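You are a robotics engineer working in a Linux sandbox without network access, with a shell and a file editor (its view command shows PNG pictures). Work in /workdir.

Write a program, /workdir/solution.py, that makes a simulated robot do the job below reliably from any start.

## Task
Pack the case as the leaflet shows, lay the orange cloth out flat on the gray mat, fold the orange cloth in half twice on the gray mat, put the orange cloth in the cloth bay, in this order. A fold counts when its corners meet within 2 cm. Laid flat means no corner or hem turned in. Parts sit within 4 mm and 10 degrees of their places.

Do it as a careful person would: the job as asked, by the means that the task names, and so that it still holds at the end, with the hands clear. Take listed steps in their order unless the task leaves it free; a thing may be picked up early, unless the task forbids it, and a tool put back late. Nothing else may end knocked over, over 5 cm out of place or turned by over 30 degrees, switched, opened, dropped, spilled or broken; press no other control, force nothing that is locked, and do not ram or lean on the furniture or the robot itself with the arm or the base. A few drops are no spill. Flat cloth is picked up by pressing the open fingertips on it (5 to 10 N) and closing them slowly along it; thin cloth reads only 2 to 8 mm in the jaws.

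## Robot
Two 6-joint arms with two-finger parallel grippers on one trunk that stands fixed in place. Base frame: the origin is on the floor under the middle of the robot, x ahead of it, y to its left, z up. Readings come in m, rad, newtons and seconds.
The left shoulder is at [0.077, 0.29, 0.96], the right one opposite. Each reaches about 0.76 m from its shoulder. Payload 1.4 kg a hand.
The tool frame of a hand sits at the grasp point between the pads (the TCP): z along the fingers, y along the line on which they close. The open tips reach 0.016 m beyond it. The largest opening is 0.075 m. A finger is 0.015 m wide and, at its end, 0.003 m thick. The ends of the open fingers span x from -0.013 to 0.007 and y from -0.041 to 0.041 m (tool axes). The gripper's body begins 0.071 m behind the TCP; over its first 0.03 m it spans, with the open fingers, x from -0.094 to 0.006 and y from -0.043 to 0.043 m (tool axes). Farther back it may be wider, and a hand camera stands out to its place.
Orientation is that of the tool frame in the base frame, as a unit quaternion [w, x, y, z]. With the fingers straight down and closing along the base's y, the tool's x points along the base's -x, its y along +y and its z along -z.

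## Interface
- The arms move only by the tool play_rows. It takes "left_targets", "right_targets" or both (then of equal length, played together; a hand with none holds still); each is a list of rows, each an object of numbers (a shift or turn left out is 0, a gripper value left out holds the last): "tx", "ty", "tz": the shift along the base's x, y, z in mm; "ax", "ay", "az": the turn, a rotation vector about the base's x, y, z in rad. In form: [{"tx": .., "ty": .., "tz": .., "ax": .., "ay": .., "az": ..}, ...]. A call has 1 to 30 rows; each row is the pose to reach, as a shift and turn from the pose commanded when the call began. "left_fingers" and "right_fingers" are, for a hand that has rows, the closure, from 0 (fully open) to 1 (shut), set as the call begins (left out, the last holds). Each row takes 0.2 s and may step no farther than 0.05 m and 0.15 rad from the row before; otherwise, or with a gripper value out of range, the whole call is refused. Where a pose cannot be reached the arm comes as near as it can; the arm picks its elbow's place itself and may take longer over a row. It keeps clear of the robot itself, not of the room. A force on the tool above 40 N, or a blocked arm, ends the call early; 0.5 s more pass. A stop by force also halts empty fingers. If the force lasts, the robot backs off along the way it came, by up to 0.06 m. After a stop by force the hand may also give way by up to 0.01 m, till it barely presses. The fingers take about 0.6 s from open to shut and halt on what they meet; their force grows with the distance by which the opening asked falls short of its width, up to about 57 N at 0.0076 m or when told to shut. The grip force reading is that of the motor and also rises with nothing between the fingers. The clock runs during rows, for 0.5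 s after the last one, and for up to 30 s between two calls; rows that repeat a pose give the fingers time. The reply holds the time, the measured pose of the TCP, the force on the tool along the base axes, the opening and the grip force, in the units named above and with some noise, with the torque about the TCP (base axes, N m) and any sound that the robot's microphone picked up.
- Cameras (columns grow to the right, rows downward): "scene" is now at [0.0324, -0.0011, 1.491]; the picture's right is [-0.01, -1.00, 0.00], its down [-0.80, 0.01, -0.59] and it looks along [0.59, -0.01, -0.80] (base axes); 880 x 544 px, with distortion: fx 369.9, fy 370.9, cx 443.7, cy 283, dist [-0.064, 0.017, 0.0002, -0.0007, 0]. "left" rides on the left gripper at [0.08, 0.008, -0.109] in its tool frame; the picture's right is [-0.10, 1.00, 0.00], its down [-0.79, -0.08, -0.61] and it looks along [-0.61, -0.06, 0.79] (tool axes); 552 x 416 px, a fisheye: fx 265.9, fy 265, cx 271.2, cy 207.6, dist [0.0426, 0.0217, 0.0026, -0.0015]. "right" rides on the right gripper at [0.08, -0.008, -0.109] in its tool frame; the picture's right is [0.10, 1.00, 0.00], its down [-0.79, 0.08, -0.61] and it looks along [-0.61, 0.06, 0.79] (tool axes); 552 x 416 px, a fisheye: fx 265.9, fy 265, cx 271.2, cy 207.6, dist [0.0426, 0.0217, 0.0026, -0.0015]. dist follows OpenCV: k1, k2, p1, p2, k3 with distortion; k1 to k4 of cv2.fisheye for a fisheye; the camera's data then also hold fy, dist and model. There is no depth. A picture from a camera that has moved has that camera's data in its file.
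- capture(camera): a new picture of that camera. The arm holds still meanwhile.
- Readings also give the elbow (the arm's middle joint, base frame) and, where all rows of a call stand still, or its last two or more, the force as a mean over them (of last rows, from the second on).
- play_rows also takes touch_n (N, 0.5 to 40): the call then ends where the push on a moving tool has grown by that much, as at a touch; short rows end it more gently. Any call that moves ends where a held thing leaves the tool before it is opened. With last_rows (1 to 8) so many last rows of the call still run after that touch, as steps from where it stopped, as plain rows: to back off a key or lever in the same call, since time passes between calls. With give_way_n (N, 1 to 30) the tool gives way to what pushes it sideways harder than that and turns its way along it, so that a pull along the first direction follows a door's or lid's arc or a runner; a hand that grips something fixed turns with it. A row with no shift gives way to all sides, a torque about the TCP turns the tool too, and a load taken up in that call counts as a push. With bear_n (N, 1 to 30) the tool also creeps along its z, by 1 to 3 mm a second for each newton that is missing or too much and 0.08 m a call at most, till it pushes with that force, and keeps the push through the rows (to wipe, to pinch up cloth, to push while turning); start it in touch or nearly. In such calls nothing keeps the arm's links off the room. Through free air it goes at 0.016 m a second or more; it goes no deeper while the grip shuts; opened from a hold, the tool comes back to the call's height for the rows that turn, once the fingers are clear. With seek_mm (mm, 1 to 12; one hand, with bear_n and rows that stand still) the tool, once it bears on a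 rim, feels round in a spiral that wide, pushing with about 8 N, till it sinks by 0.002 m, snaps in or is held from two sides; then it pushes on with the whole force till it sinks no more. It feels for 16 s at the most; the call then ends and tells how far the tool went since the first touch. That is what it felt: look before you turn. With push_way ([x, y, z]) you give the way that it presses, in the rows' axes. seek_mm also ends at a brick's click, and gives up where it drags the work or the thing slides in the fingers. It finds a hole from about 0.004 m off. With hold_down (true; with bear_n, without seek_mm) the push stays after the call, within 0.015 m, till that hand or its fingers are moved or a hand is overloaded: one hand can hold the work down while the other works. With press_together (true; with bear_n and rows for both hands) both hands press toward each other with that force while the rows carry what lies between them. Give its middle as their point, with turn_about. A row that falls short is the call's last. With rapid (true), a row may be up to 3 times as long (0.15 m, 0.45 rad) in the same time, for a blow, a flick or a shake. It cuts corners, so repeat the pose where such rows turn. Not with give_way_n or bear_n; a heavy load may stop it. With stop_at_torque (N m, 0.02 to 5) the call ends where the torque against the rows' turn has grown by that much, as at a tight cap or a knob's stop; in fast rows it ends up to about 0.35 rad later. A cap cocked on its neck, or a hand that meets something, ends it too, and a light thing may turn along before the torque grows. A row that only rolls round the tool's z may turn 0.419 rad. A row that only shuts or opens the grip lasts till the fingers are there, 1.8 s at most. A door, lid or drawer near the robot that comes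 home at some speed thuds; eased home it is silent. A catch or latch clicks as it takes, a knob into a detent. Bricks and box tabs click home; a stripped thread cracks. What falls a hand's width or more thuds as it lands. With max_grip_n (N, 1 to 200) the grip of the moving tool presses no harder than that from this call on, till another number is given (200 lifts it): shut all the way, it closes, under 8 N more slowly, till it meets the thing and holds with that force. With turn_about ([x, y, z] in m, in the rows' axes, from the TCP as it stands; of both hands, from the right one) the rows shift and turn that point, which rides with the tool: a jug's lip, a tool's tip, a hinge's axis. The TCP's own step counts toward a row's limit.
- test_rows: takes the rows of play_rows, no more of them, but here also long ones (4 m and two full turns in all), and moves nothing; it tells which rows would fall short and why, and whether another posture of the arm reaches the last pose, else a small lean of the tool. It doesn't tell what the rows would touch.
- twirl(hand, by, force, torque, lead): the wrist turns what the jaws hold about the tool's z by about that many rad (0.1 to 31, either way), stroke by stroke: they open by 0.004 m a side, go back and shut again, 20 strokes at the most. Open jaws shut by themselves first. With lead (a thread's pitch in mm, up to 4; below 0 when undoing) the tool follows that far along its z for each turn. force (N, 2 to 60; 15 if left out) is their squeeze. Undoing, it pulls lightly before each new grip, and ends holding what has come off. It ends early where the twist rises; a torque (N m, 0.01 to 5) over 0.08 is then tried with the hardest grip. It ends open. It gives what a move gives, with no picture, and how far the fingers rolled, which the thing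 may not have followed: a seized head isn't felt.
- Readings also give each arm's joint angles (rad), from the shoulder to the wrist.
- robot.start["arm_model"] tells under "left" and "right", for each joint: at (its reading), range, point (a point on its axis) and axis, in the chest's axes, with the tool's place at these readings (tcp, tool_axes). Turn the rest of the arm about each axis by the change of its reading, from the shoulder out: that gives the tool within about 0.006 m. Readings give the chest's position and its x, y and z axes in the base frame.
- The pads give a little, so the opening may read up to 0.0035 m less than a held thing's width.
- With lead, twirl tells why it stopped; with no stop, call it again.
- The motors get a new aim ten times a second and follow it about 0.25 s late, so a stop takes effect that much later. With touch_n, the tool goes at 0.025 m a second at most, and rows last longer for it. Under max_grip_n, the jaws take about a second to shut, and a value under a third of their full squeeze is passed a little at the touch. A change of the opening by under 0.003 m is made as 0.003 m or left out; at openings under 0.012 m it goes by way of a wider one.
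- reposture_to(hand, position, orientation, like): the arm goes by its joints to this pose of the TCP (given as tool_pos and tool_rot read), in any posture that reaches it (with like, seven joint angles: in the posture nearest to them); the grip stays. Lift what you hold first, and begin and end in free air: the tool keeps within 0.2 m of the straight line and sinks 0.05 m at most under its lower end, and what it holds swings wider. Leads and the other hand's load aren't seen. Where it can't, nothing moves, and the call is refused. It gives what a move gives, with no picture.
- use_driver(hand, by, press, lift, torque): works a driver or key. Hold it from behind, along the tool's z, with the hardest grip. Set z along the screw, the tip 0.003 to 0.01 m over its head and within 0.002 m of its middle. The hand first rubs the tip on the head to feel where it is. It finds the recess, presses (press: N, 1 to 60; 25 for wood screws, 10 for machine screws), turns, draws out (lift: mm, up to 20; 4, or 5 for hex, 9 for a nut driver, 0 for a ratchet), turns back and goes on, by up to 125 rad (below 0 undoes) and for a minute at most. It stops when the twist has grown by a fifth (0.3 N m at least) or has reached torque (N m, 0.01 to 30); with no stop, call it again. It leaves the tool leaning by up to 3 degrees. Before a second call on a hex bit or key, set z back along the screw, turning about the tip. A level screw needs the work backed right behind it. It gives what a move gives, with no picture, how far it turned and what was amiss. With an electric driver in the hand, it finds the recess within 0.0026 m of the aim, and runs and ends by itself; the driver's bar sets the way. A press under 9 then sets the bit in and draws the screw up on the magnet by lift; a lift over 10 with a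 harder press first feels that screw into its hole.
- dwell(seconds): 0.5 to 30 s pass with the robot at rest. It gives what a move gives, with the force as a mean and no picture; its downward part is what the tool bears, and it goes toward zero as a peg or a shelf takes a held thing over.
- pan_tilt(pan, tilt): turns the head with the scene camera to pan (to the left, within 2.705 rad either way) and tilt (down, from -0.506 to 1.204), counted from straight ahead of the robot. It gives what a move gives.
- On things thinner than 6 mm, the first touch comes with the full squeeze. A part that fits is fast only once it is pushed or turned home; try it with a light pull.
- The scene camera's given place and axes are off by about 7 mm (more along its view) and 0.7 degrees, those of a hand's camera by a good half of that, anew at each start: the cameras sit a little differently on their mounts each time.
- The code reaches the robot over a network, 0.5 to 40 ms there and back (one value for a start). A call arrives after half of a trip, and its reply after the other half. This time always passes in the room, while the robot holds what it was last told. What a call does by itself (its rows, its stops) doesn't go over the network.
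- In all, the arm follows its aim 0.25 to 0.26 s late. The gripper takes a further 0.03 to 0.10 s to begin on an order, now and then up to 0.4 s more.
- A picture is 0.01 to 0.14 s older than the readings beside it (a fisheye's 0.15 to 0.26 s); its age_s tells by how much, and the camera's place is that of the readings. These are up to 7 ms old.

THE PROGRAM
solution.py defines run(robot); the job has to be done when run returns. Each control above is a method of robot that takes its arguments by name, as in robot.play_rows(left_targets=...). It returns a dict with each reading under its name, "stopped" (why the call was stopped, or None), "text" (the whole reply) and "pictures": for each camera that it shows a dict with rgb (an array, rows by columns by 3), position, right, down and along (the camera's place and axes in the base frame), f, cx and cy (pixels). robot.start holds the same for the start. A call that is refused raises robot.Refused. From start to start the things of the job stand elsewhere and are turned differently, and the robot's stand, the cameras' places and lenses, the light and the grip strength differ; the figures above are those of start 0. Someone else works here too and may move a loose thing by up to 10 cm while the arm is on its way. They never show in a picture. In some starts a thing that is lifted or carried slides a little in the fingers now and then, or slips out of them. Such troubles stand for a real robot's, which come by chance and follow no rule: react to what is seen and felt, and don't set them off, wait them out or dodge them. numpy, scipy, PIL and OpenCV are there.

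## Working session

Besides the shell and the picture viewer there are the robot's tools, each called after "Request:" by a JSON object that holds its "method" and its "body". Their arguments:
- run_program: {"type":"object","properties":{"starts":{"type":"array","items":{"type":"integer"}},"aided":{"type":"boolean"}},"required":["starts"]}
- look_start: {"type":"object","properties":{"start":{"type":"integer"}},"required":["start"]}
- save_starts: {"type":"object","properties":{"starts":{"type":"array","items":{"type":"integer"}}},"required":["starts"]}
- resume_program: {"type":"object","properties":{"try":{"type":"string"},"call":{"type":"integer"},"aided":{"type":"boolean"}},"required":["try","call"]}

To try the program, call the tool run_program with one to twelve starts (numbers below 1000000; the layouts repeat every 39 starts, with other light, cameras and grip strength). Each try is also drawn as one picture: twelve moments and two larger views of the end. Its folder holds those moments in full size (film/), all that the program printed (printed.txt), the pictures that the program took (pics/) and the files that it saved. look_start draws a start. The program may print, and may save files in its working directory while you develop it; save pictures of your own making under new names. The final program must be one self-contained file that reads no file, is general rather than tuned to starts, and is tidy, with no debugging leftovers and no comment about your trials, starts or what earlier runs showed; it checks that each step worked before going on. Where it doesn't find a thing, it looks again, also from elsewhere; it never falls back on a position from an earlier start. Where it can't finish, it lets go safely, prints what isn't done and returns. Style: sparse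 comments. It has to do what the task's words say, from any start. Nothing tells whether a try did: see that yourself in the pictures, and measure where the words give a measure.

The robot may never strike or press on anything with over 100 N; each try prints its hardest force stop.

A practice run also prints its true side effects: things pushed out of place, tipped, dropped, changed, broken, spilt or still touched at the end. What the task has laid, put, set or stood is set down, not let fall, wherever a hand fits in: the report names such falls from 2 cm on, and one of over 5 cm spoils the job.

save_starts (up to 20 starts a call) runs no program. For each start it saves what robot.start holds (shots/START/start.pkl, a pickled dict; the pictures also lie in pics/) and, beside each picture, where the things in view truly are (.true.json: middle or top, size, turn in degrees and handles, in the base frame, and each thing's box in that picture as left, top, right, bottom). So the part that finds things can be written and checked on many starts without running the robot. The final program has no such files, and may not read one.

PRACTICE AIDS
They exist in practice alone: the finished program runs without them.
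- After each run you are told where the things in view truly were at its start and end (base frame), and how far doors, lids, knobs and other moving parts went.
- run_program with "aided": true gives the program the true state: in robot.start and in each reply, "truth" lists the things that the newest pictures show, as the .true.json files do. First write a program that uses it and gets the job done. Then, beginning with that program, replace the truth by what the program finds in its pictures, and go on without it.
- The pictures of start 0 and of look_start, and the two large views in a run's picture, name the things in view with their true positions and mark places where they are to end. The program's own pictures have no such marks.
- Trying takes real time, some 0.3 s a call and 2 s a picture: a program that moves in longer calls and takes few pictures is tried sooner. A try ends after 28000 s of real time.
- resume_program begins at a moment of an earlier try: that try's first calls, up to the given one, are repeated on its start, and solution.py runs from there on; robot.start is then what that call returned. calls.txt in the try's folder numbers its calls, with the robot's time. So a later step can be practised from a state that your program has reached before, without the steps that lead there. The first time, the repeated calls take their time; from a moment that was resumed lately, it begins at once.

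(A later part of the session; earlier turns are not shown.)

```bash
cd /workdir; grep -H "in bay" runs/053_*/log.txt runs/052_*/log.txt runs/050_*/log.txt | cut -c1-220; cat devtail.py; cat /tmp/x.py; cat /tmp/full.py
```

```text
runs/053_start1/log.txt:[155 290s] in bay 0.2514 [-0.0617 -0.0651] [0.0931 0.0787] [0.1326 0.1188 0.1491 0.1353]
runs/053_start1/log.txt:[374 645s] in bay 0.2520 [-0.0617 -0.0631] [0.0801 0.0757] [0.1351 0.1301 0.1355 0.1345]
runs/053_start11/log.txt:[322 504s] in bay 0.2510 [-0.0616 -0.0568] [0.076  0.0787] [0.1324 0.1302 0.1293 0.1339]
runs/053_start19/log.txt:[156 282s] in bay 0.2534 [-0.0713 -0.059 ] [0.0717 0.084 ] [0.1352 0.131  0.1383 0.1368]
runs/053_start32/log.txt:[171 314s] in bay 0.2535 [-0.0616 -0.0596] [0.0776 0.0754] [0.1296 0.1325 0.1313 0.1338]
runs/053_start35/log.txt:[190 336s] in bay 0.2646 [-0.0552 -0.0621] [0.0938 0.0794] [0.1309 0.1351 0.1379 0.1358]
runs/053_start4/log.txt:[185 316s] in bay 0.2558 [-0.0668 -0.0734] [0.0751 0.0636] [0.1297 0.1261 0.1337 0.1369]
runs/053_start7/log.txt:[163 293s] in bay 0.2483 [-0.0716 -0.0645] [0.0727 0.0706] [0.1258 0.127  0.1422 0.1343]
runs/053_start8/log.txt:[246 461s] in bay 0.2623 [-0.0818 -0.07  ] [0.0727 0.0743] [0.1356 0.1287 0.1375 0.1307]
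runs/052_start11/log.txt:[180 318s] in bay 0.2569 [-0.0695 -0.0608] [0.0708 0.0777] [0.1252 0.1336 0.1362 0.1324]
runs/052_start12/log.txt:[170 319s] in bay 0.2569 [-0.0651 -0.0644] [0.0821 0.0888] [0.1362 0.1271 0.1355 0.1344]
runs/052_start13/log.txt:[173 314s] in bay 0.2549 [-0.0745 -0.0684] [0.0666 0.0726] [0.1231 0.1279 0.1381 0.1318]
runs/052_start15/log.txt:[182 349s] in bay 0.2533 [-0.0695 -0.0645] [0.0698 0.0748] [0.1318 0.1297 0.1355 0.1355]
runs/052_start25/log.txt:[256 449s] in bay 0.2527 [-0.0669 -0.0634] [0.0713 0.0776] [0.1324 0.1299 0.1351 0.1343]
runs/052_start3/log.txt:[182 344s] in bay 0.2538 [-0.0617 -0.0683] [0.0814 0.0677] [0.1264 0.1242 0.1404 0.1345]
runs/052_start6/log.txt:[257 466s] in bay 0.2505 [-0.0631 -0.06  ] [0.0818 0.0859] [0.1333 0.1312 0.1292 0.1383]
runs/052_start9/log.txt:[192 370s] in bay 0.2487 [-0.0666 -0.0585] [0.0705 0.0778] [0.1296 0.1312 0.1357 0.1345]
runs/050_start28/log.txt:[476 761s] in bay 0.2558 [-0.0726 -0.0595] [0.07   0.0777] [0.1317 0.1302 0.1239 0.1328]
runs/050_start34/log.txt:[680 1021s] in bay 0.2640 [-0.0655 -0.0641] [0.0795 0.077 ] [0.1368 0.1313 0.1401 0.1394]
runs/050_start36/log.txt:[452 700s] in bay 0.2677 [-0.0734 -0.0592] [0.0688 0.0834] [0.1376 0.1308 0.1328 0.1418]
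runs/050_start37/log.txt:[438 698s] in bay 0.2407 [-0.1142 -0.0573] [0.0505 0.0895] [0.1154 0.13   0.1145 0.1331]
runs/050_start38/log.txt:[427 657s] in bay 0.2515 [-0.0747 -0.0623] [0.0672 0.0717] [0.1348 0.1287 0.1364 0.1356]
runs/050_start42/log.txt:[428 690s] in bay 0.2653 [-0.0827 -0.0663] [0.067  0.0864] [0.1268 0.1331 0.1239 0.1432]
runs/050_start48/log.txt:[409 655s] in bay 0.2620 [-0.0774 -0.0603] [0.0666 0.0767] [0.1345 0.1321 0.1368 0.1377]
runs/050_start49/log.txt:[418 658s] in bay 0.2458 [-0.0819 -0.0683] [0.0661 0.0766] 
runs/050_start51/log.txt:[550 823s] in bay 0.2557 [-0.0816 -0.0614] [0.0714 0.0854] [0.1371 0.1203 0.1298 0.138 ]

# ---- dev only ----
import pickle, time as _time, traceback, os
_LOG=open('log.txt','w')
_now=[0.0,0]
def log(*a):
    _LOG.write('[%d %.0fs] '%(_now[1],_now[0])+' '.join(np.array2string(x,precision=4,suppress_small=True,max_line_width=250) if isinstance(x,np.ndarray) else ('%.4f'%x if isinstance(x,float) else str(x)) for x in a)+'\n'); _LOG.flush()
KEEP=False
class Tap:
    def __init__(s,robot):
        s.r=robot; s.start=robot.start; s.Refused=robot.Refused; s.rec=[]; s.truth=robot.start.get('truth'); s.hook=None
    def __getattr__(s,n):
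        f=getattr(s.r,n)
        def g(**k):
            _now[1]+=1
            r=f(**k); _now[0]=r.get('time',_now[0])
            if r.get('truth'): s.truth=r['truth']
            if r.get('stopped'): log('  STOP',r['stopped'][:250])
            for l in r.get('text','').split('\n'):
                if 'as far as the arm' in l and n!='test_rows': log('  SHORT',l[:200])
            s.rec.append((n,k,r if KEEP else {a:b for a,b in r.items() if a!='pictures'})); return r
        return g
def checkpoint(name,rig,**extra):
    rb=rig.robot; rig.robot=None
    try: pickle.dump((_now[1],dict(site=rig.site.__dict__,fix=rig.scene_fix,arms={n:{k:v for k,v in a.__dict__.items() if k!='chain'} for n,a in rig.arms.items()},start=rb.start0 if 'start0' in rb.__dict__ else rb.start,extra=extra)),open('cp_%s.pkl'%name,'wb'))
    finally: rig.robot=rb
    log('checkpoint',name,'call',_now[1])
def restore(robot,path):
    n,d=pickle.load(open(path,'rb')); now=robot.start; robot.start=d['start']; robot.start0=d['start']; rig=Rig(robot); _now[1]=n
    rig.site=Site.__new__(Site); rig.site.__dict__.update(d['site']); rig.scene_fix=d['fix']
    for k,a in rig.arms.items():
        a.__dict__.update(d['arms'][k])
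        if 'aimed' not in d['arms'][k]: a.rest_at(a.command)
    return rig,d['extra']
_V={}; _look=Rig.look; _scene=Rig.scene
def _keep(rig,v):
    d=pack_views([v])[0]; d['rgb']=cv2.imencode('.jpg',d['rgb'],[1,95])[1].tobytes(); d['blind']=np.packbits(d['blind']); _V[_now[1]]=d; _V['site']=rig.site.__dict__; return v
Rig.look=lambda self,*a,**k:_keep(self,_look(self,*a,**k))
Rig.scene=lambda self,*a,**k:_keep(self,_scene(self,*a,**k))
MAIN=run
def run(robot):
    robot=Tap(robot); t=_time.time()
    try: experiment(robot)
    except DevStop: log("DEVSTOP")
    except Exception:
        log(traceback.format_exc()); print(traceback.format_exc()[-600:])
    finally:
        log('wall',_time.time()-t); pickle.dump((robot.start,robot.rec),open('rec.pkl','wb')); pickle.dump(_V,open('views.pkl','wb'))
def pack_views(views): return [{k:v for k,v in w.__dict__.items() if k not in ('_tones','shades')} for w in views]
def unpack_views(ds):
    out=[]
    for d in ds:
        v=View.__new__(View); v.__dict__.update(d); v._tones={}; v.shades=None; out.append(v)
        if isinstance(v.rgb,bytes): v.rgb=cv2.imdecode(np.frombuffer(v.rgb,np.uint8),1); v.blind=np.unpackbits(v.blind)[:v.height*v.width].reshape(v.height,v.width)>0
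    return out
START=int(os.path.basename(os.getcwd()).split('start')[-1]) if 'start' in os.path.basename(os.getcwd()) else -1
def quick(robot):
    """calibration from the 008 runs, without the tour"""
    if not os.path.exists('/workdir/runs/008_start%d/cp_cal.pkl'%START):
        rig=Rig(robot); rig.calibrate(); T0[0]=_now[0]; return rig
    n,d=pickle.load(open('/workdir/runs/008_start%d/cp_cal.pkl'%START,'rb')); rig=Rig(robot)
    rig.site=Site.__new__(Site); rig.site.__dict__.update(d['site']); rig.scene_fix=d['fix']
    for k,a in rig.arms.items():
        for key in ('errors','cov','mount'): setattr(a,key,d['arms'][k][key])
    rig.go({arm: shifted(arm.T, (0, 0, max(0.0, 0.97 - arm.at[2]))) for arm in rig.arms.values()}, OPEN)
    rig.park(rig.arms.values()); rig.face(apply(rig.site.poses['mat'],(0,-0.06,TABLE_Z)))
    return rig
def true_cloth(rig,note=''):
    T=rig.robot.truth; m=[t for t in rig.robot.start.get('truth',T) if t['name']=='gray mat'][0]['top']
    c=[t for t in T if t['name']=='orange cloth']
    if not c: log(note,'cloth not in truth'); return None,None
    c=c[0]; own=np.array(c['own_corners'])-(m[0],m[1],0)
    log(note,'TRUE open',c['lies_open'],'top',c['top_z'],'corners',(own-(0,0,TABLE_Z)).round(3).__mul__(1000).astype(int).tolist())
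    D=np.sort(np.linalg.norm(own[:,None]-own,axis=2)[np.triu_indices(4,1)])
    if D[1]<0.06: log(note,'MEET',(D[D<0.1]*1000).round(1))
    M=rig.site.poses['mat']
    return apply(M,own),apply(M,np.array(c['centre'])-(m[0],m[1],0))
PICS=0
HOOK=None
def peek(H,note,arms=()):
    if PICS and (PICS is True or PICS==1 or note in PICS):
        H.rig.scene(); true_cloth(H.rig,note)
        for a in arms: H.rig.robot.capture(camera=a.name)

class DevStop(Exception): pass
def DEVSTOP(): raise DevStop()
T0=[0.0]; LIMIT=420
def packed_bodies(rig):
    P=Packer(rig); return [p.body(P.goal(p))[::3] for p in P.parts]

def thaw(robot,n):
    """go on from a resumed moment that has no checkpoint"""
    _,d=pickle.load(open('/workdir/runs/008_start%d/cp_cal.pkl'%START,'rb')); robot.start=d['start']; robot.start0=d['start']; rig=Rig(robot); _now[1]=n
    rig.site=Site.__new__(Site); rig.site.__dict__.update(d['site']); rig.scene_fix=d['fix']
    r=robot.dwell(seconds=0.5); T0[0]=_now[0]
    for k,a in rig.arms.items():
        for key in ('errors','cov','mount'): setattr(a,key,d['arms'][k][key])
        a.take(r); a.rest_at(a.read)
    return rig
INSPECT=False
def inspect(H,quad):
    if not INSPECT: return
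    rig=H.rig; arm=rig.left; c=quad[3].point
    for yaw,lean,off in ((0,0,(0.02,-0.02)),(-1.2,0,(0.02,-0.03)),(-0.7,-0.3,(0.01,-0.02))):
        T=nib_poses(c+(*off,0.035),vec(yaw,lean,0))[0]
        if arm.ease(T)<0: log('inspect out of reach',yaw); continue
        rig.go({arm:shifted(T,0.05*UP)},OPEN); rig.move(arm,[T],rest=1); rig.look(arm); log('INSPECT',_now[1],yaw); rig.move(arm,[shifted(T,0.05*UP)])
    H.stand_by([arm])
FORCE_REDO=[]
PICS=('shut','stroked')
LIMIT=600
def experiment(robot):
    rig=quick(robot); ClothJob(rig,packed_bodies(rig)).do(); log('DONE')
PICS=('way','shut')
LIMIT=480
def experiment(robot):
    MAIN(robot); log('END')
```

```bash
cd /workdir; cat /tmp/acc.py; python3 /tmp/acc.py 2>&1 | tail -100
```

```text
import glob,re,sys
r1=[];r2=[]
for f in sorted(glob.glob('runs/04[5-9]_start*/log.txt')+glob.glob('runs/05*_start*/log.txt')):
    L=open(f).read().split('\n'); state=0
    for i,l in enumerate(L):
        if 'checkpoint flat' in l: state=1
        elif 'checkpoint f1' in l: state=2
        elif 'checkpoint f2' in l or 'SETBACK' in l: state=0
        elif '] area' in l and state:
            m=L[i-1].split('MEET')[1].strip() if 'MEET' in L[i-1] else '-'
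            sides=re.search(r'\[([\d ]+)\]\s*$',l)
            mx=float(m.strip('[]').split()[-1]) if m!='-' else 99
            (r1 if state==1 else r2).append((mx,f[5:-8],l.split()[3],sides and sides[1],'BAD' if 'BADF' in L[i+1] else '', m if state==1 else ''))
            state=0
for rs in (r1,r2):
    for r in sorted(rs): print(*r)
    print()
8.5 053_start1 0.497 131 271 135 261  [7.7 8.5]
8.6 049_start11 0.493 124 272 131 269  [4.7 8.6]
8.8 051_start1 0.497 131 270 133 264  [4.1 8.8]
9.0 052_start3 0.497 133 271 133 260  [4.6 9. ]
9.3 045_start1 0.495 123 270 132 261  [3.2 9.3]
10.0 052_start25 0.492 124 270 133 263  [ 3.2 10. ]
10.1 052_start13 0.495 125 271 133 264  [ 3.2 10.1]
10.2 051_start7 0.493 129 269 134 262  [ 6.4 10.2]
10.5 053_start25 0.493 123 271 131 265  [ 2.2 10.5]
11.1 045_start7 0.503 122 271 133 262  [ 1.4 11.1]
11.2 049_start0 0.489 114 271 127 265 BAD [ 1.  11.2]
11.4 049_start14 0.486 124 270 121 269  [10.8 11.4]
13.6 045_start19 0.499 129 270 132 258  [ 9.2 13.6]
14.1 045_start33 0.491 135 269 133 255  [14.1 14.1]
14.1 050_start42 0.502 132 271 134 258  [11.4 14.1]
14.3 052_start2 0.495 125 269 132 262  [10.9 14.3]
14.5 051_start35 0.495 133 273 130 264  [10.  14.5]
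14.9 045_start4 0.460 121 269 123 255  [ 9.4 14.9]
15.1 051_start33 0.487 124 268 132 260  [ 2.8 15.1]
15.4 050_start48 0.498 130 269 132 261  [12.6 15.4]
15.7 052_start11 0.472 125 271 126 263  [ 1.  15.7]
16.2 053_start8 0.492 133 269 133 257  [13.2 16.2]
16.3 050_start51 0.501 132 269 134 260  [ 8.1 16.3]
16.3 051_start14 0.484 121 272 128 265  [ 2.2 16.3]
16.5 045_start25 0.472 113 271 120 264 BAD [ 1.7 16.5]
16.5 050_start38 0.497 133 270 132 260  [14.1 16.5]
17.9 050_start45 0.498 129 270 133 263  [11.4 17.9]
18.1 050_start41 0.501 132 267 132 256  [15.8 18.1]
18.2 050_start36 0.500 134 271 133 262  [ 8.2 18.2]
18.2 050_start49 0.504 132 270 134 263  [ 8.2 18.2]
18.5 053_start7 0.475 118 270 125 264  [14.4 18.5]
19.1 050_start34 0.494 130 270 133 262  [ 9.2 19.1]
21.2 052_start10 0.486 120 268 131 263  [ 8.  21.2]
24.3 050_start28 0.484 133 274 133 252  [12.7 24.3]
25.4 045_start11 0.508 104 268 135 264 BAD [21.6 25.4]
26.4 053_start11 0.504 133 271 130 260  [ 7.3 26.4]
29.9 050_start37 0.494 128 270 132 262  [12.2 29.9]

9.4 053_start1 0.247 137 134 128 128  
10.4 053_start0 0.256 136 136 114 132 BAD 
10.7 053_start32 0.256 137 136 134 134  
11.4 045_start7 0.249 136 135 131 129  
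11.7 052_start25 0.251 136 138 121 133  
11.7 052_start9 0.251 137 136 131 132  
12.3 051_start1 0.256 136 135 129 137  
12.4 049_start25 0.250 129 130 124 138  
12.8 053_start19 0.258 136 143 120 135  
13.0 045_start0 0.251 135 129 129 135  
13.0 051_start14 0.253 132 136 130 128  
13.1 050_start36 0.260 139 131 136 131  
13.5 050_start42 0.257 143 131 129 128  
13.5 051_start7 0.252 135 135 129 136  
13.7 050_start38 0.252 138 133 130 131  
13.8 050_start37 0.248 139 134 132 126  
14.0 049_start7 0.259 133 117 140 130  
15.1 045_start14 0.243 138 132 131 133  
15.2 052_start13 0.249 134 138 120 138  
15.5 045_start19 0.258 135 137 131 139  
16.3 049_start33 0.243 127 128 129 132  
16.3 050_start49 0.262 139 137 121 136  
16.4 052_start15 0.255 135 138 121 135  
16.6 049_start14 0.255 134 124 135 137  
17.1 052_start12 0.259 131 139 117 133  
17.3 050_start51 0.260 139 141 124 137  
17.4 049_start11 0.252 141 129 133 125  
17.7 049_start32 0.260 141 138 125 134  
18.4 050_start34 0.253 138 125 134 132  
18.4 053_start8 0.256 141 134 133 127  
18.5 049_start0 0.260 140 119 141 132  
18.6 049_start7 0.249 134 135 132 128  
18.7 049_start19 0.260 139 134 127 138  
18.8 052_start10 0.255 136 135 112 139 BAD 
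19.1 050_start48 0.265 139 134 116 142  
19.5 052_start3 0.253 136 138 124 140  
20.1 053_start33 0.255 138 142 114 134 BAD 
21.0 053_start35 0.261 137 136 133 135  
21.2 053_start1 0.252 137 131 132 132  
21.4 051_start4 0.260 142 130 132 136  
21.5 050_start28 0.253 137 135 131 119  
21.6 051_start35 0.256 137 134 133 131  
21.9 050_start41 0.259 139 133 127 138  
22.2 051_start0 0.270 142 137 122 129  
22.4 053_start7 0.245 126 119 141 124  
23.5 049_start35 0.234 128 131 119 119  
23.8 052_start6 0.260 133 144 115 138  
24.2 051_start32 0.254 139 138 120 131  
24.4 049_start1 0.261 140 134 130 133  
24.8 053_start4 0.254 140 135 118 138  
25.0 049_start4 0.260 133 134 140 119  
25.8 052_start11 0.248 128 131 128 127  
27.6 045_start33 0.245 135 124 130 126  
27.7 050_start45 0.273 142 152 120 141 BAD 
27.9 053_start25 0.271 138 151 123 131 BAD 
28.5 053_start25 0.271 138 148 122 143 BAD 
30.2 051_start33 0.247 135 136 122 137  
33.9 045_start1 0.248 134 140 116 126  
37.0 045_start4 0.245 128 131 123 134  
37.0 053_start11 0.252 140 133 128 128  
39.7 045_start14 0.249 118 132 120 144 BAD 
```

```bash
cd /workdir; cut -c1-260 runs/053_start11/log.txt | head -60; grep -h -B6 -A3 "STOP" runs/053_start1/log.txt runs/053_start7/log.txt runs/053_start19/log.txt | cut -c1-260 | head -70
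```

```text
[6 15s]  TRUE open 0.3100 top 0.7940 corners [[-6, 225, 1], [-6, 147, 0], [50, -1, 1], [-96, 142, 1]]
[6 15s] area 0.312 2(49,-1 a78 f1.3) x(56,200 a97 f1.4) 0(-1,227 a47 f4.5) 3(-99,141 a91 f0.6) [205 202  63 131]
[8 15s] parallax [1, 25, 13, 2]
[8 15s] pairs [(1.9, 3, 0), (6.1, 1, 3), (7.4, 0, 3), (7.5, 0, 1)]
[8 15s]   lift 2.3291
[8 15s] DO lay 2.1509 
[8 15s] press [('left', [33, 19], [0.28, 0.0, 0.0], [1.58, -0.3, 0.0]), ('right', [-79, 124], [1.36, 0.6, 0.0], [-1.47, -0.3, 0.0])] cost 2.3291
[12 26s]   change 0.0322
[14 30s]   pressed left miss [ 0.2  0.6 -2. ] F [ 0.9 -0.5 10.1]
[14 30s]   pressed right miss [-2.5 -0.9 -1.6] F [-2.2 -3.4 11.4]
[16 32s]   shut left 0.0020 15.7000
[16 32s]   shut right 0.0020 8.2000
[17 32s] shut TRUE open 0.3000 top 0.7930 corners [[-6, 225, 1], [-6, 147, 0], [44, 12, 0], [-86, 141, 1]]
[20 35s]   SHORT right hand out of reach, approached as far as the arm can: row 5 (row 5: the arm would meet the robot's body; short by 0.008 m and 0.07 rad)
[20 35s]   carried left 0.0020 16.0000 miss [  91.1 -105.2 -214.8] F [ 2.  -1.4 -1.1]
[20 35s]   carried right 0.0020 7.5000 miss [ -14.6  142.9 -221.2] F [-1.6 -2.6 -2.1]
[21 36s]   SHORT right hand out of reach, approached as far as the arm can: row 1 (row 1: the arm would meet the robot's body; short by 0.009 m and 0.105 rad)
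[21 36s]   carried left 0.0020 15.3000 miss [  88.7 -100.4 -207.3] F [ 4.1 -3.3 -0.3]
[21 36s]   carried right 0.0020 7.9000 miss [ -15.6  143.  -221.5] F [ 0.4 -0.2 -2.7]
[22 37s]   SHORT right hand out of reach, approached as far as the arm can: row 1 (row 1: the arm would meet the robot's body; short by 0.01 m and 0.105 rad)
[22 37s]   carried left 0.0020 15.5000 miss [  85.1  -95.9 -199.7] F [-1.4  0.1 -0.4]
[22 37s]   carried right 0.0020 8.1000 miss [ -15.6  143.1 -221.3] F [-0.5  0.  -2.4]
[22 37s] SETBACK the arm fell short
[23 38s]   SHORT right hand out of reach, approached as far as the arm can: row 1 (row 1: the arm would meet the robot's body; short by 0.033 m and 0.035 rad)
[31 47s]   STOP stopped in row 5 (left hand): the force on the tool passed its limit at 45 N (the readings are from after the stop) (hand on the other arm); the commanded pose is now the measured one
[33 48s]  TRUE open 0.3500 top 0.7910 corners [[-6, 224, 2], [-8, 142, 0], [51, -16, 4], [-116, 127, 1]]
[33 48s] area 0.325 2(52,-17 a84 f1.1) x(29,47 a100 f3.3) x(58,193 a92 f1.1) x(4,220 a81 f1.5) 3(-116,128 a89 f1.0) [223 210  60 152]
[34 50s]   STOP stopped in row 4 (left hand): the force on the tool passed its limit at 47 N (the readings are from after the stop) (hand on the other arm); the commanded pose is now the measured one
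[36 50s] parallax [25, 25, 25, 17, 3]
[36 50s] pairs [(5.7, 2, 4), (5.9, 4, 0), (6.5, 3, 4), (10.1, 4, 1)]
[36 50s]   lift 65.4363
[36 50s]   lift 2.2118
[36 50s] DO lay 6.0958 
[36 50s] press [('left', [39, 5], [0.13, 0.0, 0.0], [1.67, -0.3, 0.0]), ('right', [-94, 115], [1.53, 0.6, 0.0], [-1.47, -0.15, 0.0])] cost 2.2118
[40 59s]   change 0.0939
[42 63s]   pressed left miss [-1.4  1.6 -2.1] F [ 4.4 -2.6 10.6]
[42 63s]   pressed right miss [-2.7 -1.7 -1.4] F [-1.8 -2.  10.3]
[44 65s]   shut left 0.0021 12.6000
[44 65s]   shut right 0.0021 8.3000
[45 65s] shut TRUE open 0.3300 top 0.7900 corners [[-3, 225, 3], [-8, 141, 0], [50, -5, 1], [-100, 134, 1]]
[48 68s]   SHORT right hand out of reach, approached as far as the arm can: row 5 (row 5: the arm would meet the robot's body; short by 0.006 m and 0.035 rad)
[48 68s]   carried left 0.0021 12.3000 miss [  96.6 -129.  -213.4] F [ 3.4 -2.5 -1.2]
[48 68s]   carried right 0.0021 9.1000 miss [ -27.6  139.9 -217.2] F [ 0.6  0.6 -1.9]
[49 69s]   SHORT right hand out of reach, approached as far as the arm can: row 1 (row 1: the arm would meet the robot's body; short by 0.01 m and 0.122 rad)
[49 69s]   carried left 0.0021 12.4000 miss [  90.6 -122.3 -206. ] F [-0.2  0.7 -0.4]
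[49 69s]   carried right 0.0021 8.1000 miss [ -27.7  140.  -217.1] F [ 0.6 -0.1 -1.3]
[50 70s]   SHORT right hand out of reach, approached as far as the arm can: row 1 (row 1: the arm would meet the robot's body; short by 0.01 m and 0.122 rad)
[50 70s]   carried left 0.0021 12.2000 miss [  85.6 -116.5 -199.9] F [-0.6 -1.  -1.4]
[50 70s]   carried right 0.0021 8.9000 miss [ -27.7  140.1 -217. ] F [-0.2  0.2 -1.5]
[50 70s] SETBACK the arm fell short
[51 71s]   SHORT right hand out of reach, approached as far as the arm can: row 1 (row 1: the arm would meet the robot's body; short by 0.033 m and 0.017 rad)
[59 80s]   STOP stopped in row 5 (left hand): the force on the tool passed its limit at 46 N (the readings are from after the stop) (hand on the other arm); the commanded pose is now the measured one
[61 81s]  TRUE open 0.3700 top 0.7890 corners [[2, 222, 3], [-9, 136, 0], [34, -32, 1], [-124, 121, 1]]
[61 81s] area 0.324 2(35,-28 a93 f1.2) x(23,24 a80 f2.4) x(45,152 a157 f9.5) x(57,182 a110 f2.1) x(9,211 a112 f1.9) x(-10,191 a161 f9.8) x(-22,171 a169 f19.5) 3(-124,123 a82 f1.7) [220 211  56 159]
[62 83s]   STOP stopped in row 4 (left hand): the force on the tool passed its limit at 46 N (the readings are from after the stop) (hand on the other arm); the commanded pose is now the measured one
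[64 83s] parallax [25, 25, 25, 25, 23, 25, 25, 3]
[64 83s] pairs []
[64 83s] DO fetch 0.4095
[64 83s] press [('left', [-102, 108], [1.3, -0.3, 0.0], [-0.15, 0.0, 0.0])] cost 0.4095
[68 94s]   change 0.0089
[350 599s] area 0.252 x(-100,-30 a93 f0.3) x(36,-22 a87 f0.4) x(26,108 a83 f1.1) 1(-105,101 a92 f1.1) [137 131 132 132]
[350 599s] checkpoint f2 call 350
[350 599s] press [('right', [-15, -16], [0.06, 0.15, -0.16], [0.0, 0.0, 0.0]), ('left', [-78, 78], [0.6, 0.0, 0.45], [0.6, 0.0, 0.45])] cost 0.0747
[354 607s]   change 0.0079
[356 610s]   pressed right miss [-1.5 -0.4  0.4] F [-0.6 -0.9 10.4]
[356 610s]   pressed left miss [-0.5 -1.8  0.9] F [-2.   1.6 14. ]
[359 613s]   STOP stopped in row 1 (right hand): the force on the tool passed its limit at 40 N (the readings are from after the stop); the commanded pose is now the measured one
[362 620s]   shut right 0.0022 56.9000
[363 620s] shut TRUE open 0.2400 top 0.7680 corners [[-97, 106, 7], [-109, 106, 2], [-110, 103, 2], [-109, 100, 1]]
[363 620s] shut MEET [ 3.2  3.3  6.1 13.  14.2 14.7]
--
[139 243s] area 0.245 x(-104,53 a93 f0.4) x(19,79 a95 f0.9) x(1,197 a116 f2.1) x(-19,206 a124 f2.6) 2(-137,173 a98 f0.8) [126 119 141 124]
[139 243s] checkpoint f2 call 139
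[139 243s] press [('right', [-23, 79], [0.21, 0.3, -0.16], [0.0, 0.0, 0.0]), ('left', [-106, 154], [0.6, -0.3, 0.6], [0.6, -0.3, 0.6])] cost 0.2021
[143 252s]   change 0.0263
[145 256s]   pressed right miss [-2.4 -2.   0.3] F [-0.7 -1.1  9.1]
[145 256s]   pressed left miss [-1.3 -2.2  2.1] F [-1.5  1.3 10.4]
[148 259s]   STOP stopped in row 1 (right hand): the force on the tool passed its limit at 40 N (the readings are from after the stop); the commanded pose is now the measured one
[151 267s]   shut right 0.0021 57.1000
[152 267s] shut TRUE open 0.2400 top 0.7610 corners [[-131, 182, 1], [-131, 175, 5], [-145, 172, 10], [-128, 179, 3]]
[152 267s] shut MEET [ 4.7  5.4  8.1 15.2 19.4 19.7]
--
[132 235s] area 0.258 x(-165,-40 a92 f0.4) x(-29,-28 a83 f0.9) x(-60,110 a107 f1.6) 2(-180,93 a91 f0.4) [136 143 120 135]
[132 235s] checkpoint f2 call 132
[132 235s] press [('right', [-82, -24], [0.16, 0.3, -0.16], [0.0, 0.15, 0.0]), ('left', [-152, 70], [0.6, -0.15, 0.45], [0.6, -0.15, 0.45])] cost 0.1938
[136 243s]   change 0.0074
[138 247s]   pressed right miss [-1.2  1.2  0.3] F [-1.4 -2.3 10.3]
[138 247s]   pressed left miss [-0.5 -1.2  1.4] F [-0.8  1.8 12.7]
[141 250s]   STOP stopped in row 1 (right hand): the force on the tool passed its limit at 40 N (the readings are from after the stop); the commanded pose is now the measured one
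[144 257s]   shut right 0.0081 22.8000
[145 257s] shut TRUE open 0.2600 top 0.7590 corners [[-184, 90, 2], [-186, 88, 5], [-191, 96, 2], [-179, 90, 3]]
[145 257s] shut MEET [ 4.1  5.1  7.5  9.2  9.9 13.5]
```

```bash
cd /workdir; cat src/c_arm.py
```

```text
OPEN, TIP = 0.075, 0.016
# A finger's outline: (tool x, distance outward from its inner face, tool z).
FINGER_BACK = np.array([[0.0053, 0.0028, 0.0154], [0.0054, 0.0076, -0.0116], [0.0059, 0.0231, -0.0504]])
FINGER_FACE = np.array([[0.0043, 0.0004, 0.0165], [-0.0078, -0.0002, 0.0135], [-0.0466, 0.0019, -0.0303]])
FINGER_ROOT = np.array([[0.006, 0.025, -0.066], [0.006, 0.0, -0.066], [-0.075, 0.0, -0.066], [-0.075, 0.025, -0.066]])
CAMERA_AT = {"left": vec(0.080, 0.008, -0.1096), "right": vec(0.080, -0.008, -0.1096)}


def on_finger(points, side, width):
    return points * (1, side, 1) + (0, side * width / 2, 0)


def finger_edges(width):
    edges = []
    for side in (-1, 1):
        back, face = on_finger(FINGER_BACK, side, width), on_finger(FINGER_FACE, side, width)
        edges += [line_edge(back[k], back[k + 1], (0, side, 0), ANY, count) for k, count in enumerate((10, 22))]
        edges += [line_edge(face[k], face[k + 1], (0, -side, 0), ANY, count) for k, count in enumerate((4, 20))]
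        edges.append(np.tile(np.r_[(back[0] + face[0]) / 2, 0, 1, 0, UP, ANY, 0], (3, 1)))
    return np.vstack(edges)


def twist_rates(point, origin, axes=np.eye(3)):
    """How a pose at the point moves with shifts along, and turns about, the axes through the origin."""
    return np.block([[axes, np.cross(axes.T, point - origin).T], [np.zeros((3, 3)), axes]])


class Arm:
    """One arm: its readings, its commanded pose and a learnt map from readings to the tool's true pose."""

    # Spreads of the joints' zeros, sag and play; the base, the links and the tool; a passing local error.
    DOUBT = np.r_[[0.05] * 6, [0.03] * 6, [0.002] * 6, [0.015] * 6,
                  ([0.002] * 3 + [0.004] * 3) * 4, [0.002] * 3, [0.008] * 3, [0.0005] * 3, [0.002] * 3]

    def __init__(self, name, start):
        self.name = name
        self.side = 1 if name == "left" else -1
        self.chain = Chain(start["arm_model"][name], pose(start["chest position"], np.array(start["chest axes"]).T))
        self.base = self.chain.points[0]
        self.q, self.heading = self.chain.home, np.zeros(6)
        self.lag = vec(0.005, 0.010, 0.009, 0.007, 0.005, 0.008)
        self.forget()
        self.take(start)
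        self.command, self.aimed, self.way = self.chain.tool.copy(), self.q, np.zeros(6)
        self.told_mount = inverse(self.command) @ View(start["pictures"][name]).told
        self.mount = pose(CAMERA_AT[name], self.told_mount[:3, :3])

    def forget(self):
        self.errors, self.cov = np.zeros(len(self.DOUBT)), np.diag(self.DOUBT ** 2)

    def recall(self, view):
        """Takes up the readings at which a picture was made."""
        self.set_reading(self.chain.forward(view.q)[0], view.q)
        self.heading, self.width = view.heading, view.opening

    def take(self, reply):
        """Takes in the readings of a reply."""
        w, x, y, z = reply[self.name + "_tool_rot"]
        self.width = reply[self.name + "_gripper_width"]
        self.squeeze = reply[self.name + "_gripper_force"]
        self.force = np.array(reply.get(self.name + "_mean force", reply[self.name + "_contact_force"]), float)
        joints = np.array(reply[self.name + "_joint angles"])[self.chain.used]
        self.set_reading(pose(reply[self.name + "_tool_pos"], Rotation.from_quat([x, y, z, w]).as_matrix()), joints)

    def set_reading(self, T, near):
        q = self.chain.solve(T, near)[0]
        keep = np.exp(-norm(q - self.q) / 0.6)
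        self.errors[-6:] *= keep
        self.cov[-6:] *= keep
        self.cov[:, -6:] *= keep
        self.cov[-6:, -6:] += np.diag(self.DOUBT[-6:] ** 2) * (1 - keep ** 2)
        self.heading = np.clip(self.heading + (q - self.q) / 0.01, -1, 1)
        self.q, self.read = q, T

    def rest_at(self, command):
        """Goes on from where the arm stands, after a move that did not end where it was aimed."""
        self.command, self.aimed = command, self.q
        self.way = np.clip((self.chain.solve(command, self.q)[0] - self.q) / self.lag, -1, 1)

    def _model(self, q, heading):
        """The true tool pose at these readings, its Jacobian and its rates by the learnt errors."""
        T, J, points = self.chain.forward(q)
        masses = np.array([points[2], points[3], apply(T, (-0.035, 0, -0.09))])
        share = np.array([[0, 0, 0], [0.8, 0.8, 1], [0, 0.8, 1], [0, 0, 1], [0, 0, 1], [0, 0, 1]])
        lever = np.sum(share[..., None] * (masses - points[:, None]), 1)
        load = np.sum(J[3:].T * np.cross(lever, -UP), 1) / 0.3 - (0, 2, 1.6, 0, 0, 0)
        e = self.errors
        T, J, points = self.chain.forward(q + e[:6] + e[6:12] * load + e[12:18] * heading)
        at = T[:3, 3]
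        rates = [J, J * load, J * heading, twist_rates(at, self.base)]
        for i in range(1, 5):
            axis, link = J[3:, i], unit(np.cross(J[3:, i], np.cross(points[i + 1] - points[i], J[3:, i])))
            rates.append(twist_rates(at, points[i], np.c_[axis, link, np.cross(axis, link)]))
        rates = np.hstack(rates + [twist_rates(at, at, T[:3, :3]), np.eye(6)])
        return nudged(T, rates[:, 18:] @ e[18:]), J, rates

    def true_at(self, q):
        return self._model(q, self.heading)[0]

    @property
    def T(self):
        return self.true_at(self.q)

    @property
    def at(self):
        return self.T[:3, 3]

    def doubt(self):
        rates = self._model(self.q, self.heading)[2]
        return rates @ self.cov @ rates.T

    def learn(self, T, information):
        """Takes in a measured true pose of the tool."""
        noise = np.linalg.inv(information + np.eye(6)) + spread(0.0002, 0.0008)
        before = self.errors.copy()
        for _ in range(3):
            guess, _, rates = self._model(self.q, self.heading)
            gain = self.cov @ rates.T @ np.linalg.inv(rates @ self.cov @ rates.T + noise)
            self.errors = before + gain @ (gap(guess, T) + rates @ (self.errors - before))
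        self.cov = self.cov - gain @ rates @ self.cov
        self.cov = (self.cov + self.cov.T) / 2

    def joints_for(self, T, near=None):
        """The readings at which the tool truly has this pose, and their margin to the joints' ends."""
        if near is None:
            near = self.guess(T)
        aim, margin = self.chain.forward(near)[0], -1.0
        for _ in range(4):
            miss = gap(self.true_at(near), T)
            aim = nudged(aim, miss)
            near, margin = self.chain.solve(aim, near)
            if norm(miss) < 0.004 or margin <= -1:
                break
        return near, margin

    def guess(self, T):
        """Joint angles from which the solver finds the elbow-up posture."""
        q, bend, _ = self.chain.postures(T)
        return q[0] - self.errors[:6] + vec(0, -0.5, 1, -0.5, 0, 0) * max(0.5 - bend[0], 0)

    def ease(self, T):
        """How far the joints stay from their ends and the elbow from straight at this pose; negative: out of reach."""
        q, margin = self.joints_for(T)
        shoulder, elbow, wrist = self.chain.forward(q)[2][1:4]
        return min(margin - 0.06, np.arccos(unit(elbow - shoulder) @ unit(wrist - elbow)) - 0.4)

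    def hide_fingers(self, view):
        T, width = view.T @ inverse(self.mount), view.opening
        for side in (-1, 1):
            view.cover(apply(T, on_finger(np.vstack([FINGER_BACK[:2], FINGER_FACE]), side, width)), 2)
            view.cover(apply(T, on_finger(np.vstack([FINGER_BACK[1:], FINGER_FACE[2:], FINGER_ROOT]), side, width)))
        rail = np.array([(0.008, y, -0.064) for y in np.linspace(-0.065, 0.065, 5)]
                        + [(0.008, y, -0.16) for y in (-0.06, 0.0, 0.06)])
        view.cover(apply(T, rail))

    def fit_mount(self, views):
        """Finds where the camera sits from the fingers' outline in its pictures."""
        T, cov = pose(self.mount[:3, 3]), spread(0.004, 0.005)
        for view in views:
            view.T = self.mount

        def edges_of(moved, view):
            return placed(finger_edges(view.opening), moved @ inverse(T))

        fit = Fit(views, edges_of, search_pose(views, edges_of, T, cov), cov, (4, 3, 2, 2), T)
        if fit.share > 0.4:
            self.mount = T @ inverse(fit.T) @ self.mount
        return fit.share > 0.4


class Unfinished(Exception):
    """A step that could not be done."""


class Rig:
    """The robot, moved and seen in the frame of the workplace."""

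    ROW_KEYS = ("tx", "ty", "tz", "ax", "ay", "az")

    def __init__(self, robot):
        self.robot = robot
        self.arms = {name: Arm(name, robot.start) for name in HANDS}
        self.left, self.right = self.arms["left"], self.arms["right"]
        self.site, self.reply, self.scene_fix = None, robot.start, np.eye(4)

    def _take(self, reply):
        self.reply = reply
        for arm in self.arms.values():
            arm.take(reply)
        return reply

    def _rows(self, arm, poses):
        return [dict(zip(self.ROW_KEYS, map(float, gap(arm.command, T) * (1e3, 1e3, 1e3, 1, 1, 1)))) for T in poses]

    @staticmethod
    def _commands(arm, path, pace):
        """Poses to command for a path of joint angles, each joint led by what its friction holds it back."""
        poses, last, way = [], arm.command, arm.way
        for before, q in zip([arm.aimed] + path, path):
            way = np.clip(way + (q - before) / 0.0015, -1, 1)
            T = arm.chain.forward(q + arm.lag * way)[0]
            step = gap(last, T)
            last = nudged(last, step / max(1.0, norm(step[:3]) / 0.049 / pace, norm(step[3:]) / 0.148 / pace))
            poses.append(last)
        return poses, way

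    def play(self, paths, opening=None, free=True, **options):
        """Plays paths of joint angles, {arm: [q, ...]}; returns why it stopped, or None."""
        count = max(len(path) for path in paths.values())
        for first in range(0, count, 30):
            call, plans = dict(options), {}
            for arm, path in paths.items():
                path = (list(path) + [path[-1]] * count)[first:min(first + 30, count)]
                plans[arm] = (arm.command, path[-1], *self._commands(arm, path, 3 if options.get("rapid") else 1))
                call[arm.name + "_targets"] = self._rows(arm, plans[arm][2])
                width = opening.get(arm) if isinstance(opening, dict) else opening
                if width is not None:
                    call[arm.name + "_fingers"] = float(np.clip(1 - width / OPEN, 0, 1))
            reply = self._take(self.robot.play_rows(**call))
            short = re.search(r"(left|right) hand out of reach.*?row (\d+)(?:.*?short by ([\d.]+) m)?", reply["text"])
            for arm, (began, goal, poses, way) in plans.items():
                if reply["stopped"]:
                    arm.rest_at(arm.read)
                elif short:
                    before, aim = [began, *poses][min(int(short[2]), len(poses)) - 1:][:2]
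                    lack = float(short[3] or 0) / (norm(gap(aim, before)[:3]) + 1e-6) * (short[1] == arm.name)
                    arm.rest_at(nudged(aim, min(lack, 1) * gap(aim, before)))
                else:
                    arm.command, arm.aimed, arm.way = poses[-1], goal, way
                    if free:
                        self._trim(arm, goal)
            if reply["stopped"] or short:
                return reply["stopped"] or "the arm fell short"
        return None

    @staticmethod
    def _trim(arm, goal):
        """Puts a part of the last miss down to a commanded pose that is not where it was thought to be."""
        miss = gap(arm.chain.forward(goal)[0], arm.read)
        arm.command = nudged(arm.command, miss * (0.8 if norm(miss[:3]) > 0.006 else 0.25))

    @staticmethod
    def counts(marks, step):
        """Rows needed between the poses, each a step (or 3.5 times that in rad) long."""
        ways = [gap(a, b) for a, b in zip(marks, marks[1:])]
        return [int(np.ceil(max(norm(way[:3]) / step, norm(way[3:]) / min(3.5 * step + 0.02, 0.12), 1e-6)))
                for way in ways]

    def line(self, arm, poses, step=0.03, start=None, counts=None):
        """Joint angles along straight lines through the poses."""
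        path, q = [], arm.aimed if start is None else start
        marks = [arm.true_at(q)] + list(poses)
        for now, T, count in zip(marks, poses, self.counts(marks, step) if counts is None else counts):
            for k in range(count):
                q, margin = arm.joints_for(nudged(now, gap(now, T) * (k + 1) / count), q)
                if margin < -0.03:
                    raise Unfinished("a pose is out of the %s arm's reach" % arm.name)
                path.append(q)
        return path

    def lines(self, routes, step=0.03, rest=0):
        """Paths that take the arms through their poses, {arm: [T, ...]}, in step with each other."""
        counts = np.max([self.counts([arm.true_at(arm.aimed)] + poses, step) for arm, poses in routes.items()], 0)
        paths = {arm: self.line(arm, poses, counts=counts) for arm, poses in routes.items()}
        return {arm: path + path[-1:] * rest for arm, path in paths.items()}

    def swing(self, arm, T, step=0.04, start=None):
        """Joint angles along an easy arc to the pose."""
        q = arm.aimed if start is None else start
        goal, margin = arm.joints_for(T)
        if margin < -0.03:
            raise Unfinished("a pose is out of the %s arm's reach" % arm.name)
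        marks = [arm.chain.forward(q + (goal - q) * s)[0] for s in np.linspace(0, 1, 7)]
        ways = np.array([gap(a, b) for a, b in zip(marks, marks[1:])])
        cost = np.maximum(np.linalg.norm(ways[:, :3], axis=1) / step, np.linalg.norm(ways[:, 3:], axis=1) / (3 * step))
        count = int(np.ceil(6 * cost.max() + 1e-6))
        return [q + (goal - q) * s for s in np.r_[np.arange(1, count), count - 0.3, count] / count]

    def move(self, arm, poses, step=0.03, opening=None, rest=0, **options):
        path = self.line(arm, poses, step)
        return self.play({arm: path + path[-1:] * rest}, opening, **options)

    def go(self, goals, opening=None, step=0.04):
        return self.play({arm: (path := self.swing(arm, T, step)) + path[-1:] for arm, T in goals.items()}, opening)

    def hold(self, arms, opening=None, rows=1, **options):
        """Stands still, so that the fingers can act."""
        call = dict(options)
        for arm in arms:
            call[arm.name + "_targets"] = [{"tx": 0.0}] * rows
            if opening is not None:
                call[arm.name + "_fingers"] = float(np.clip(1 - opening / OPEN, 0, 1))
        return self._take(self.robot.play_rows(**call))

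    def line_up(self, arm, T, tolerance, tries=4):
        """Comes down onto a pose by the same short way each time, aiming off by what it missed the time before."""
        aim, aside = T, 0.002 * unit(np.cross(UP, T[:3, 3] - arm.base))
        for _ in range(tries):
            top = shifted(aim, aside + 0.007 * UP)
            stopped = self.move(arm, [top, top, shifted(aim, 0.004 * UP), aim], 0.02, rest=1, free=False)
            miss = gap(arm.T, T)
            log('   line up', miss * 1000)  # DEV
            if stopped or norm(miss[:3] * (1, 1, 0.4)) < tolerance:
                break
            aim = nudged(aim, miss * (0.85 if norm(miss[:3]) > 0.0025 else 0.4))
        return stopped

    def reachable(self, arm, path):
        """Whether the robot itself finds these joint angles in reach and clear of its own body."""
        picks = [path[i] for i in np.unique(np.linspace(0, len(path) - 1, 30).astype(int))]
        rows = self._rows(arm, [arm.chain.forward(q)[0] for q in picks])
        try:
            return "short" not in self.robot.test_rows(**{arm.name + "_targets": rows})["text"]
        except self.robot.Refused:
            return False

    def snapshot(self, arm):
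        view = View(self.robot.capture(camera=arm.name)["pictures"][arm.name])
        arm.set_reading(view.told @ inverse(arm.told_mount), arm.q)
        view.q, view.heading, view.opening = arm.q, arm.heading, arm.width
        return view

    def look(self, arm, covers=(), pressing=False):
        """A picture from the arm's camera. The fixtures in it refine what is known of the arm, unless a load bends it."""
        return self.register(arm, self.snapshot(arm), covers, pressing)

    def register(self, arm, view, covers=(), pressing=False):
        view.T = arm.T @ arm.mount
        arm.hide_fingers(view)
        open_view = view.blind
        for body in covers:
            view.cover(body)
        cov = 2 * arm.doubt() + (spread(0.003, 0.012) if pressing else spread(0.0007, 0.003))
        vague = np.sqrt(np.trace(cov[3:, 3:])) > 0.014
        fit = self.site.locate(view, arm.at, cov, search=vague)
        if not fit.good and not vague:
            fit = self.site.locate(view, arm.at, 9 * cov, search=True)
        if fit.good and not pressing:
            arm.learn(view.T @ inverse(arm.mount), fit.information / 2)
            view.T = arm.T @ arm.mount
        view.tool, view.blind, view.located = view.T @ inverse(arm.mount), open_view, fit.good
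        return view

    def scene(self):
        view = View(self.robot.capture(camera="scene")["pictures"]["scene"])
        view.T = view.told @ self.scene_fix
        if self.site is None:
            self.site = Site(view)
        else:
            pivot = apply(self.site.poses["case"], TABLE_Z * UP)
            if self.site.locate(view, pivot, spread(0.003, 0.004)).share < 0.5:
                self.site.locate(view, pivot, spread(0.008, 0.012), search=True)
        self.scene_fix = inverse(view.told) @ view.T
        return view

    def face(self, point):
        """Turns the head to a point."""
        way = point - View(self.robot.start["pictures"]["scene"]).eye
        tilt = np.arctan2(-way[2], np.hypot(way[0], way[1]))
        self._take(self.robot.pan_tilt(pan=float(np.arctan2(way[1], way[0])), tilt=float(min(tilt, 1.2))))

    def park(self, arms, opening=None):
        """Swings the arms out to the sides, out of the scene camera's way."""
        self.go({arm: pose(arm.base * (1, 1, 0) + (0.05, 0.27 * arm.side, 0.96), facing_down(1.4 * arm.side))
                 for arm in arms}, opening)

    def hover(self, arm, point, yaw=0.0, lean=0.0):
        """The most upright pose in reach at a point; yaw and lean count from the arm's own direction."""
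        bearing = np.arctan2(*(point - arm.base)[1::-1])
        for extra in np.arange(0.0, 1.0, 0.1):
            T = pose(point, rot_z(bearing) @ rot([0, -lean - extra, 0]) @ facing_down(yaw))
            if arm.ease(T) > 0.06:
                break
        return T

    def calibrate(self):
        """Finds the fixtures, then learns each arm's errors from pictures of them. Returns all the views."""
        self.go({arm: shifted(arm.T, (0, 0, max(0.0, 0.97 - arm.at[2]))) for arm in self.arms.values()}, OPEN)
        self.park(self.arms.values())
        for point in ((0.36, -0.14), (0.4, 0.0), (0.33, -0.25), (0.3, -0.1)):
            self.face(vec(*point, TABLE_Z))
            self.site = None
            overview = self.scene()
            if self.site.found:
                break
        else:
            raise Unfinished("the case and the mat were not found")
        case, mat = self.site.poses["case"], self.site.poses["mat"]
        tours = {
            self.right: [(case, (-0.03, -0.03, 0.93), 0.0, 0.075), (case, (-0.05, 0.02, 0.88), 0.9, 0.05),
                         (case, (0.06, -0.21, 0.95), 0.5, 0.075), (case, (-0.02, -0.25, 0.95), -0.9, 0.04),
                         (case, (-0.04, -0.26, 0.96), 1.2, 0.075)],
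            self.left: [(mat, (-0.03, -0.17, 0.95), -0.5, 0.075), (mat, (-0.02, -0.1, 0.9), 0.3, 0.04),
                        (mat, (0.02, 0.0, 0.96), 0.0, 0.06), (mat, (-0.04, 0.1, 0.92), -1.0, 0.075)]}
        views = {}
        for arm, tour in tours.items():
            views[arm] = []
            for frame, point, yaw, opening in tour:
                self.go({arm: self.hover(arm, apply(frame, point), yaw)}, opening)
                views[arm].append(self.snapshot(arm))
            self.park([arm], OPEN)
        for arm in tours:
            if not arm.fit_mount(views[arm]):
                raise Unfinished("the %s hand's fingers were not made out" % arm.name)
        for final in (False, True):
            for arm in tours:
                arm.forget()
                for view in views[arm]:
                    arm.recall(view)
                    self.register(arm, view)
                arm.take(self.reply)
            located = [overview] + [view for arm in tours for view in views[arm] if view.located]
            for _ in range(0 if final else 3):
                self.site.adjust(located)
        self.scene_fix = inverse(overview.told) @ overview.T
        if any(sum(view.located for view in views[arm]) < 2 for arm in tours):
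            raise Unfinished("the hands' cameras did not find the case and the mat")
        return [overview] + views[self.right]
```

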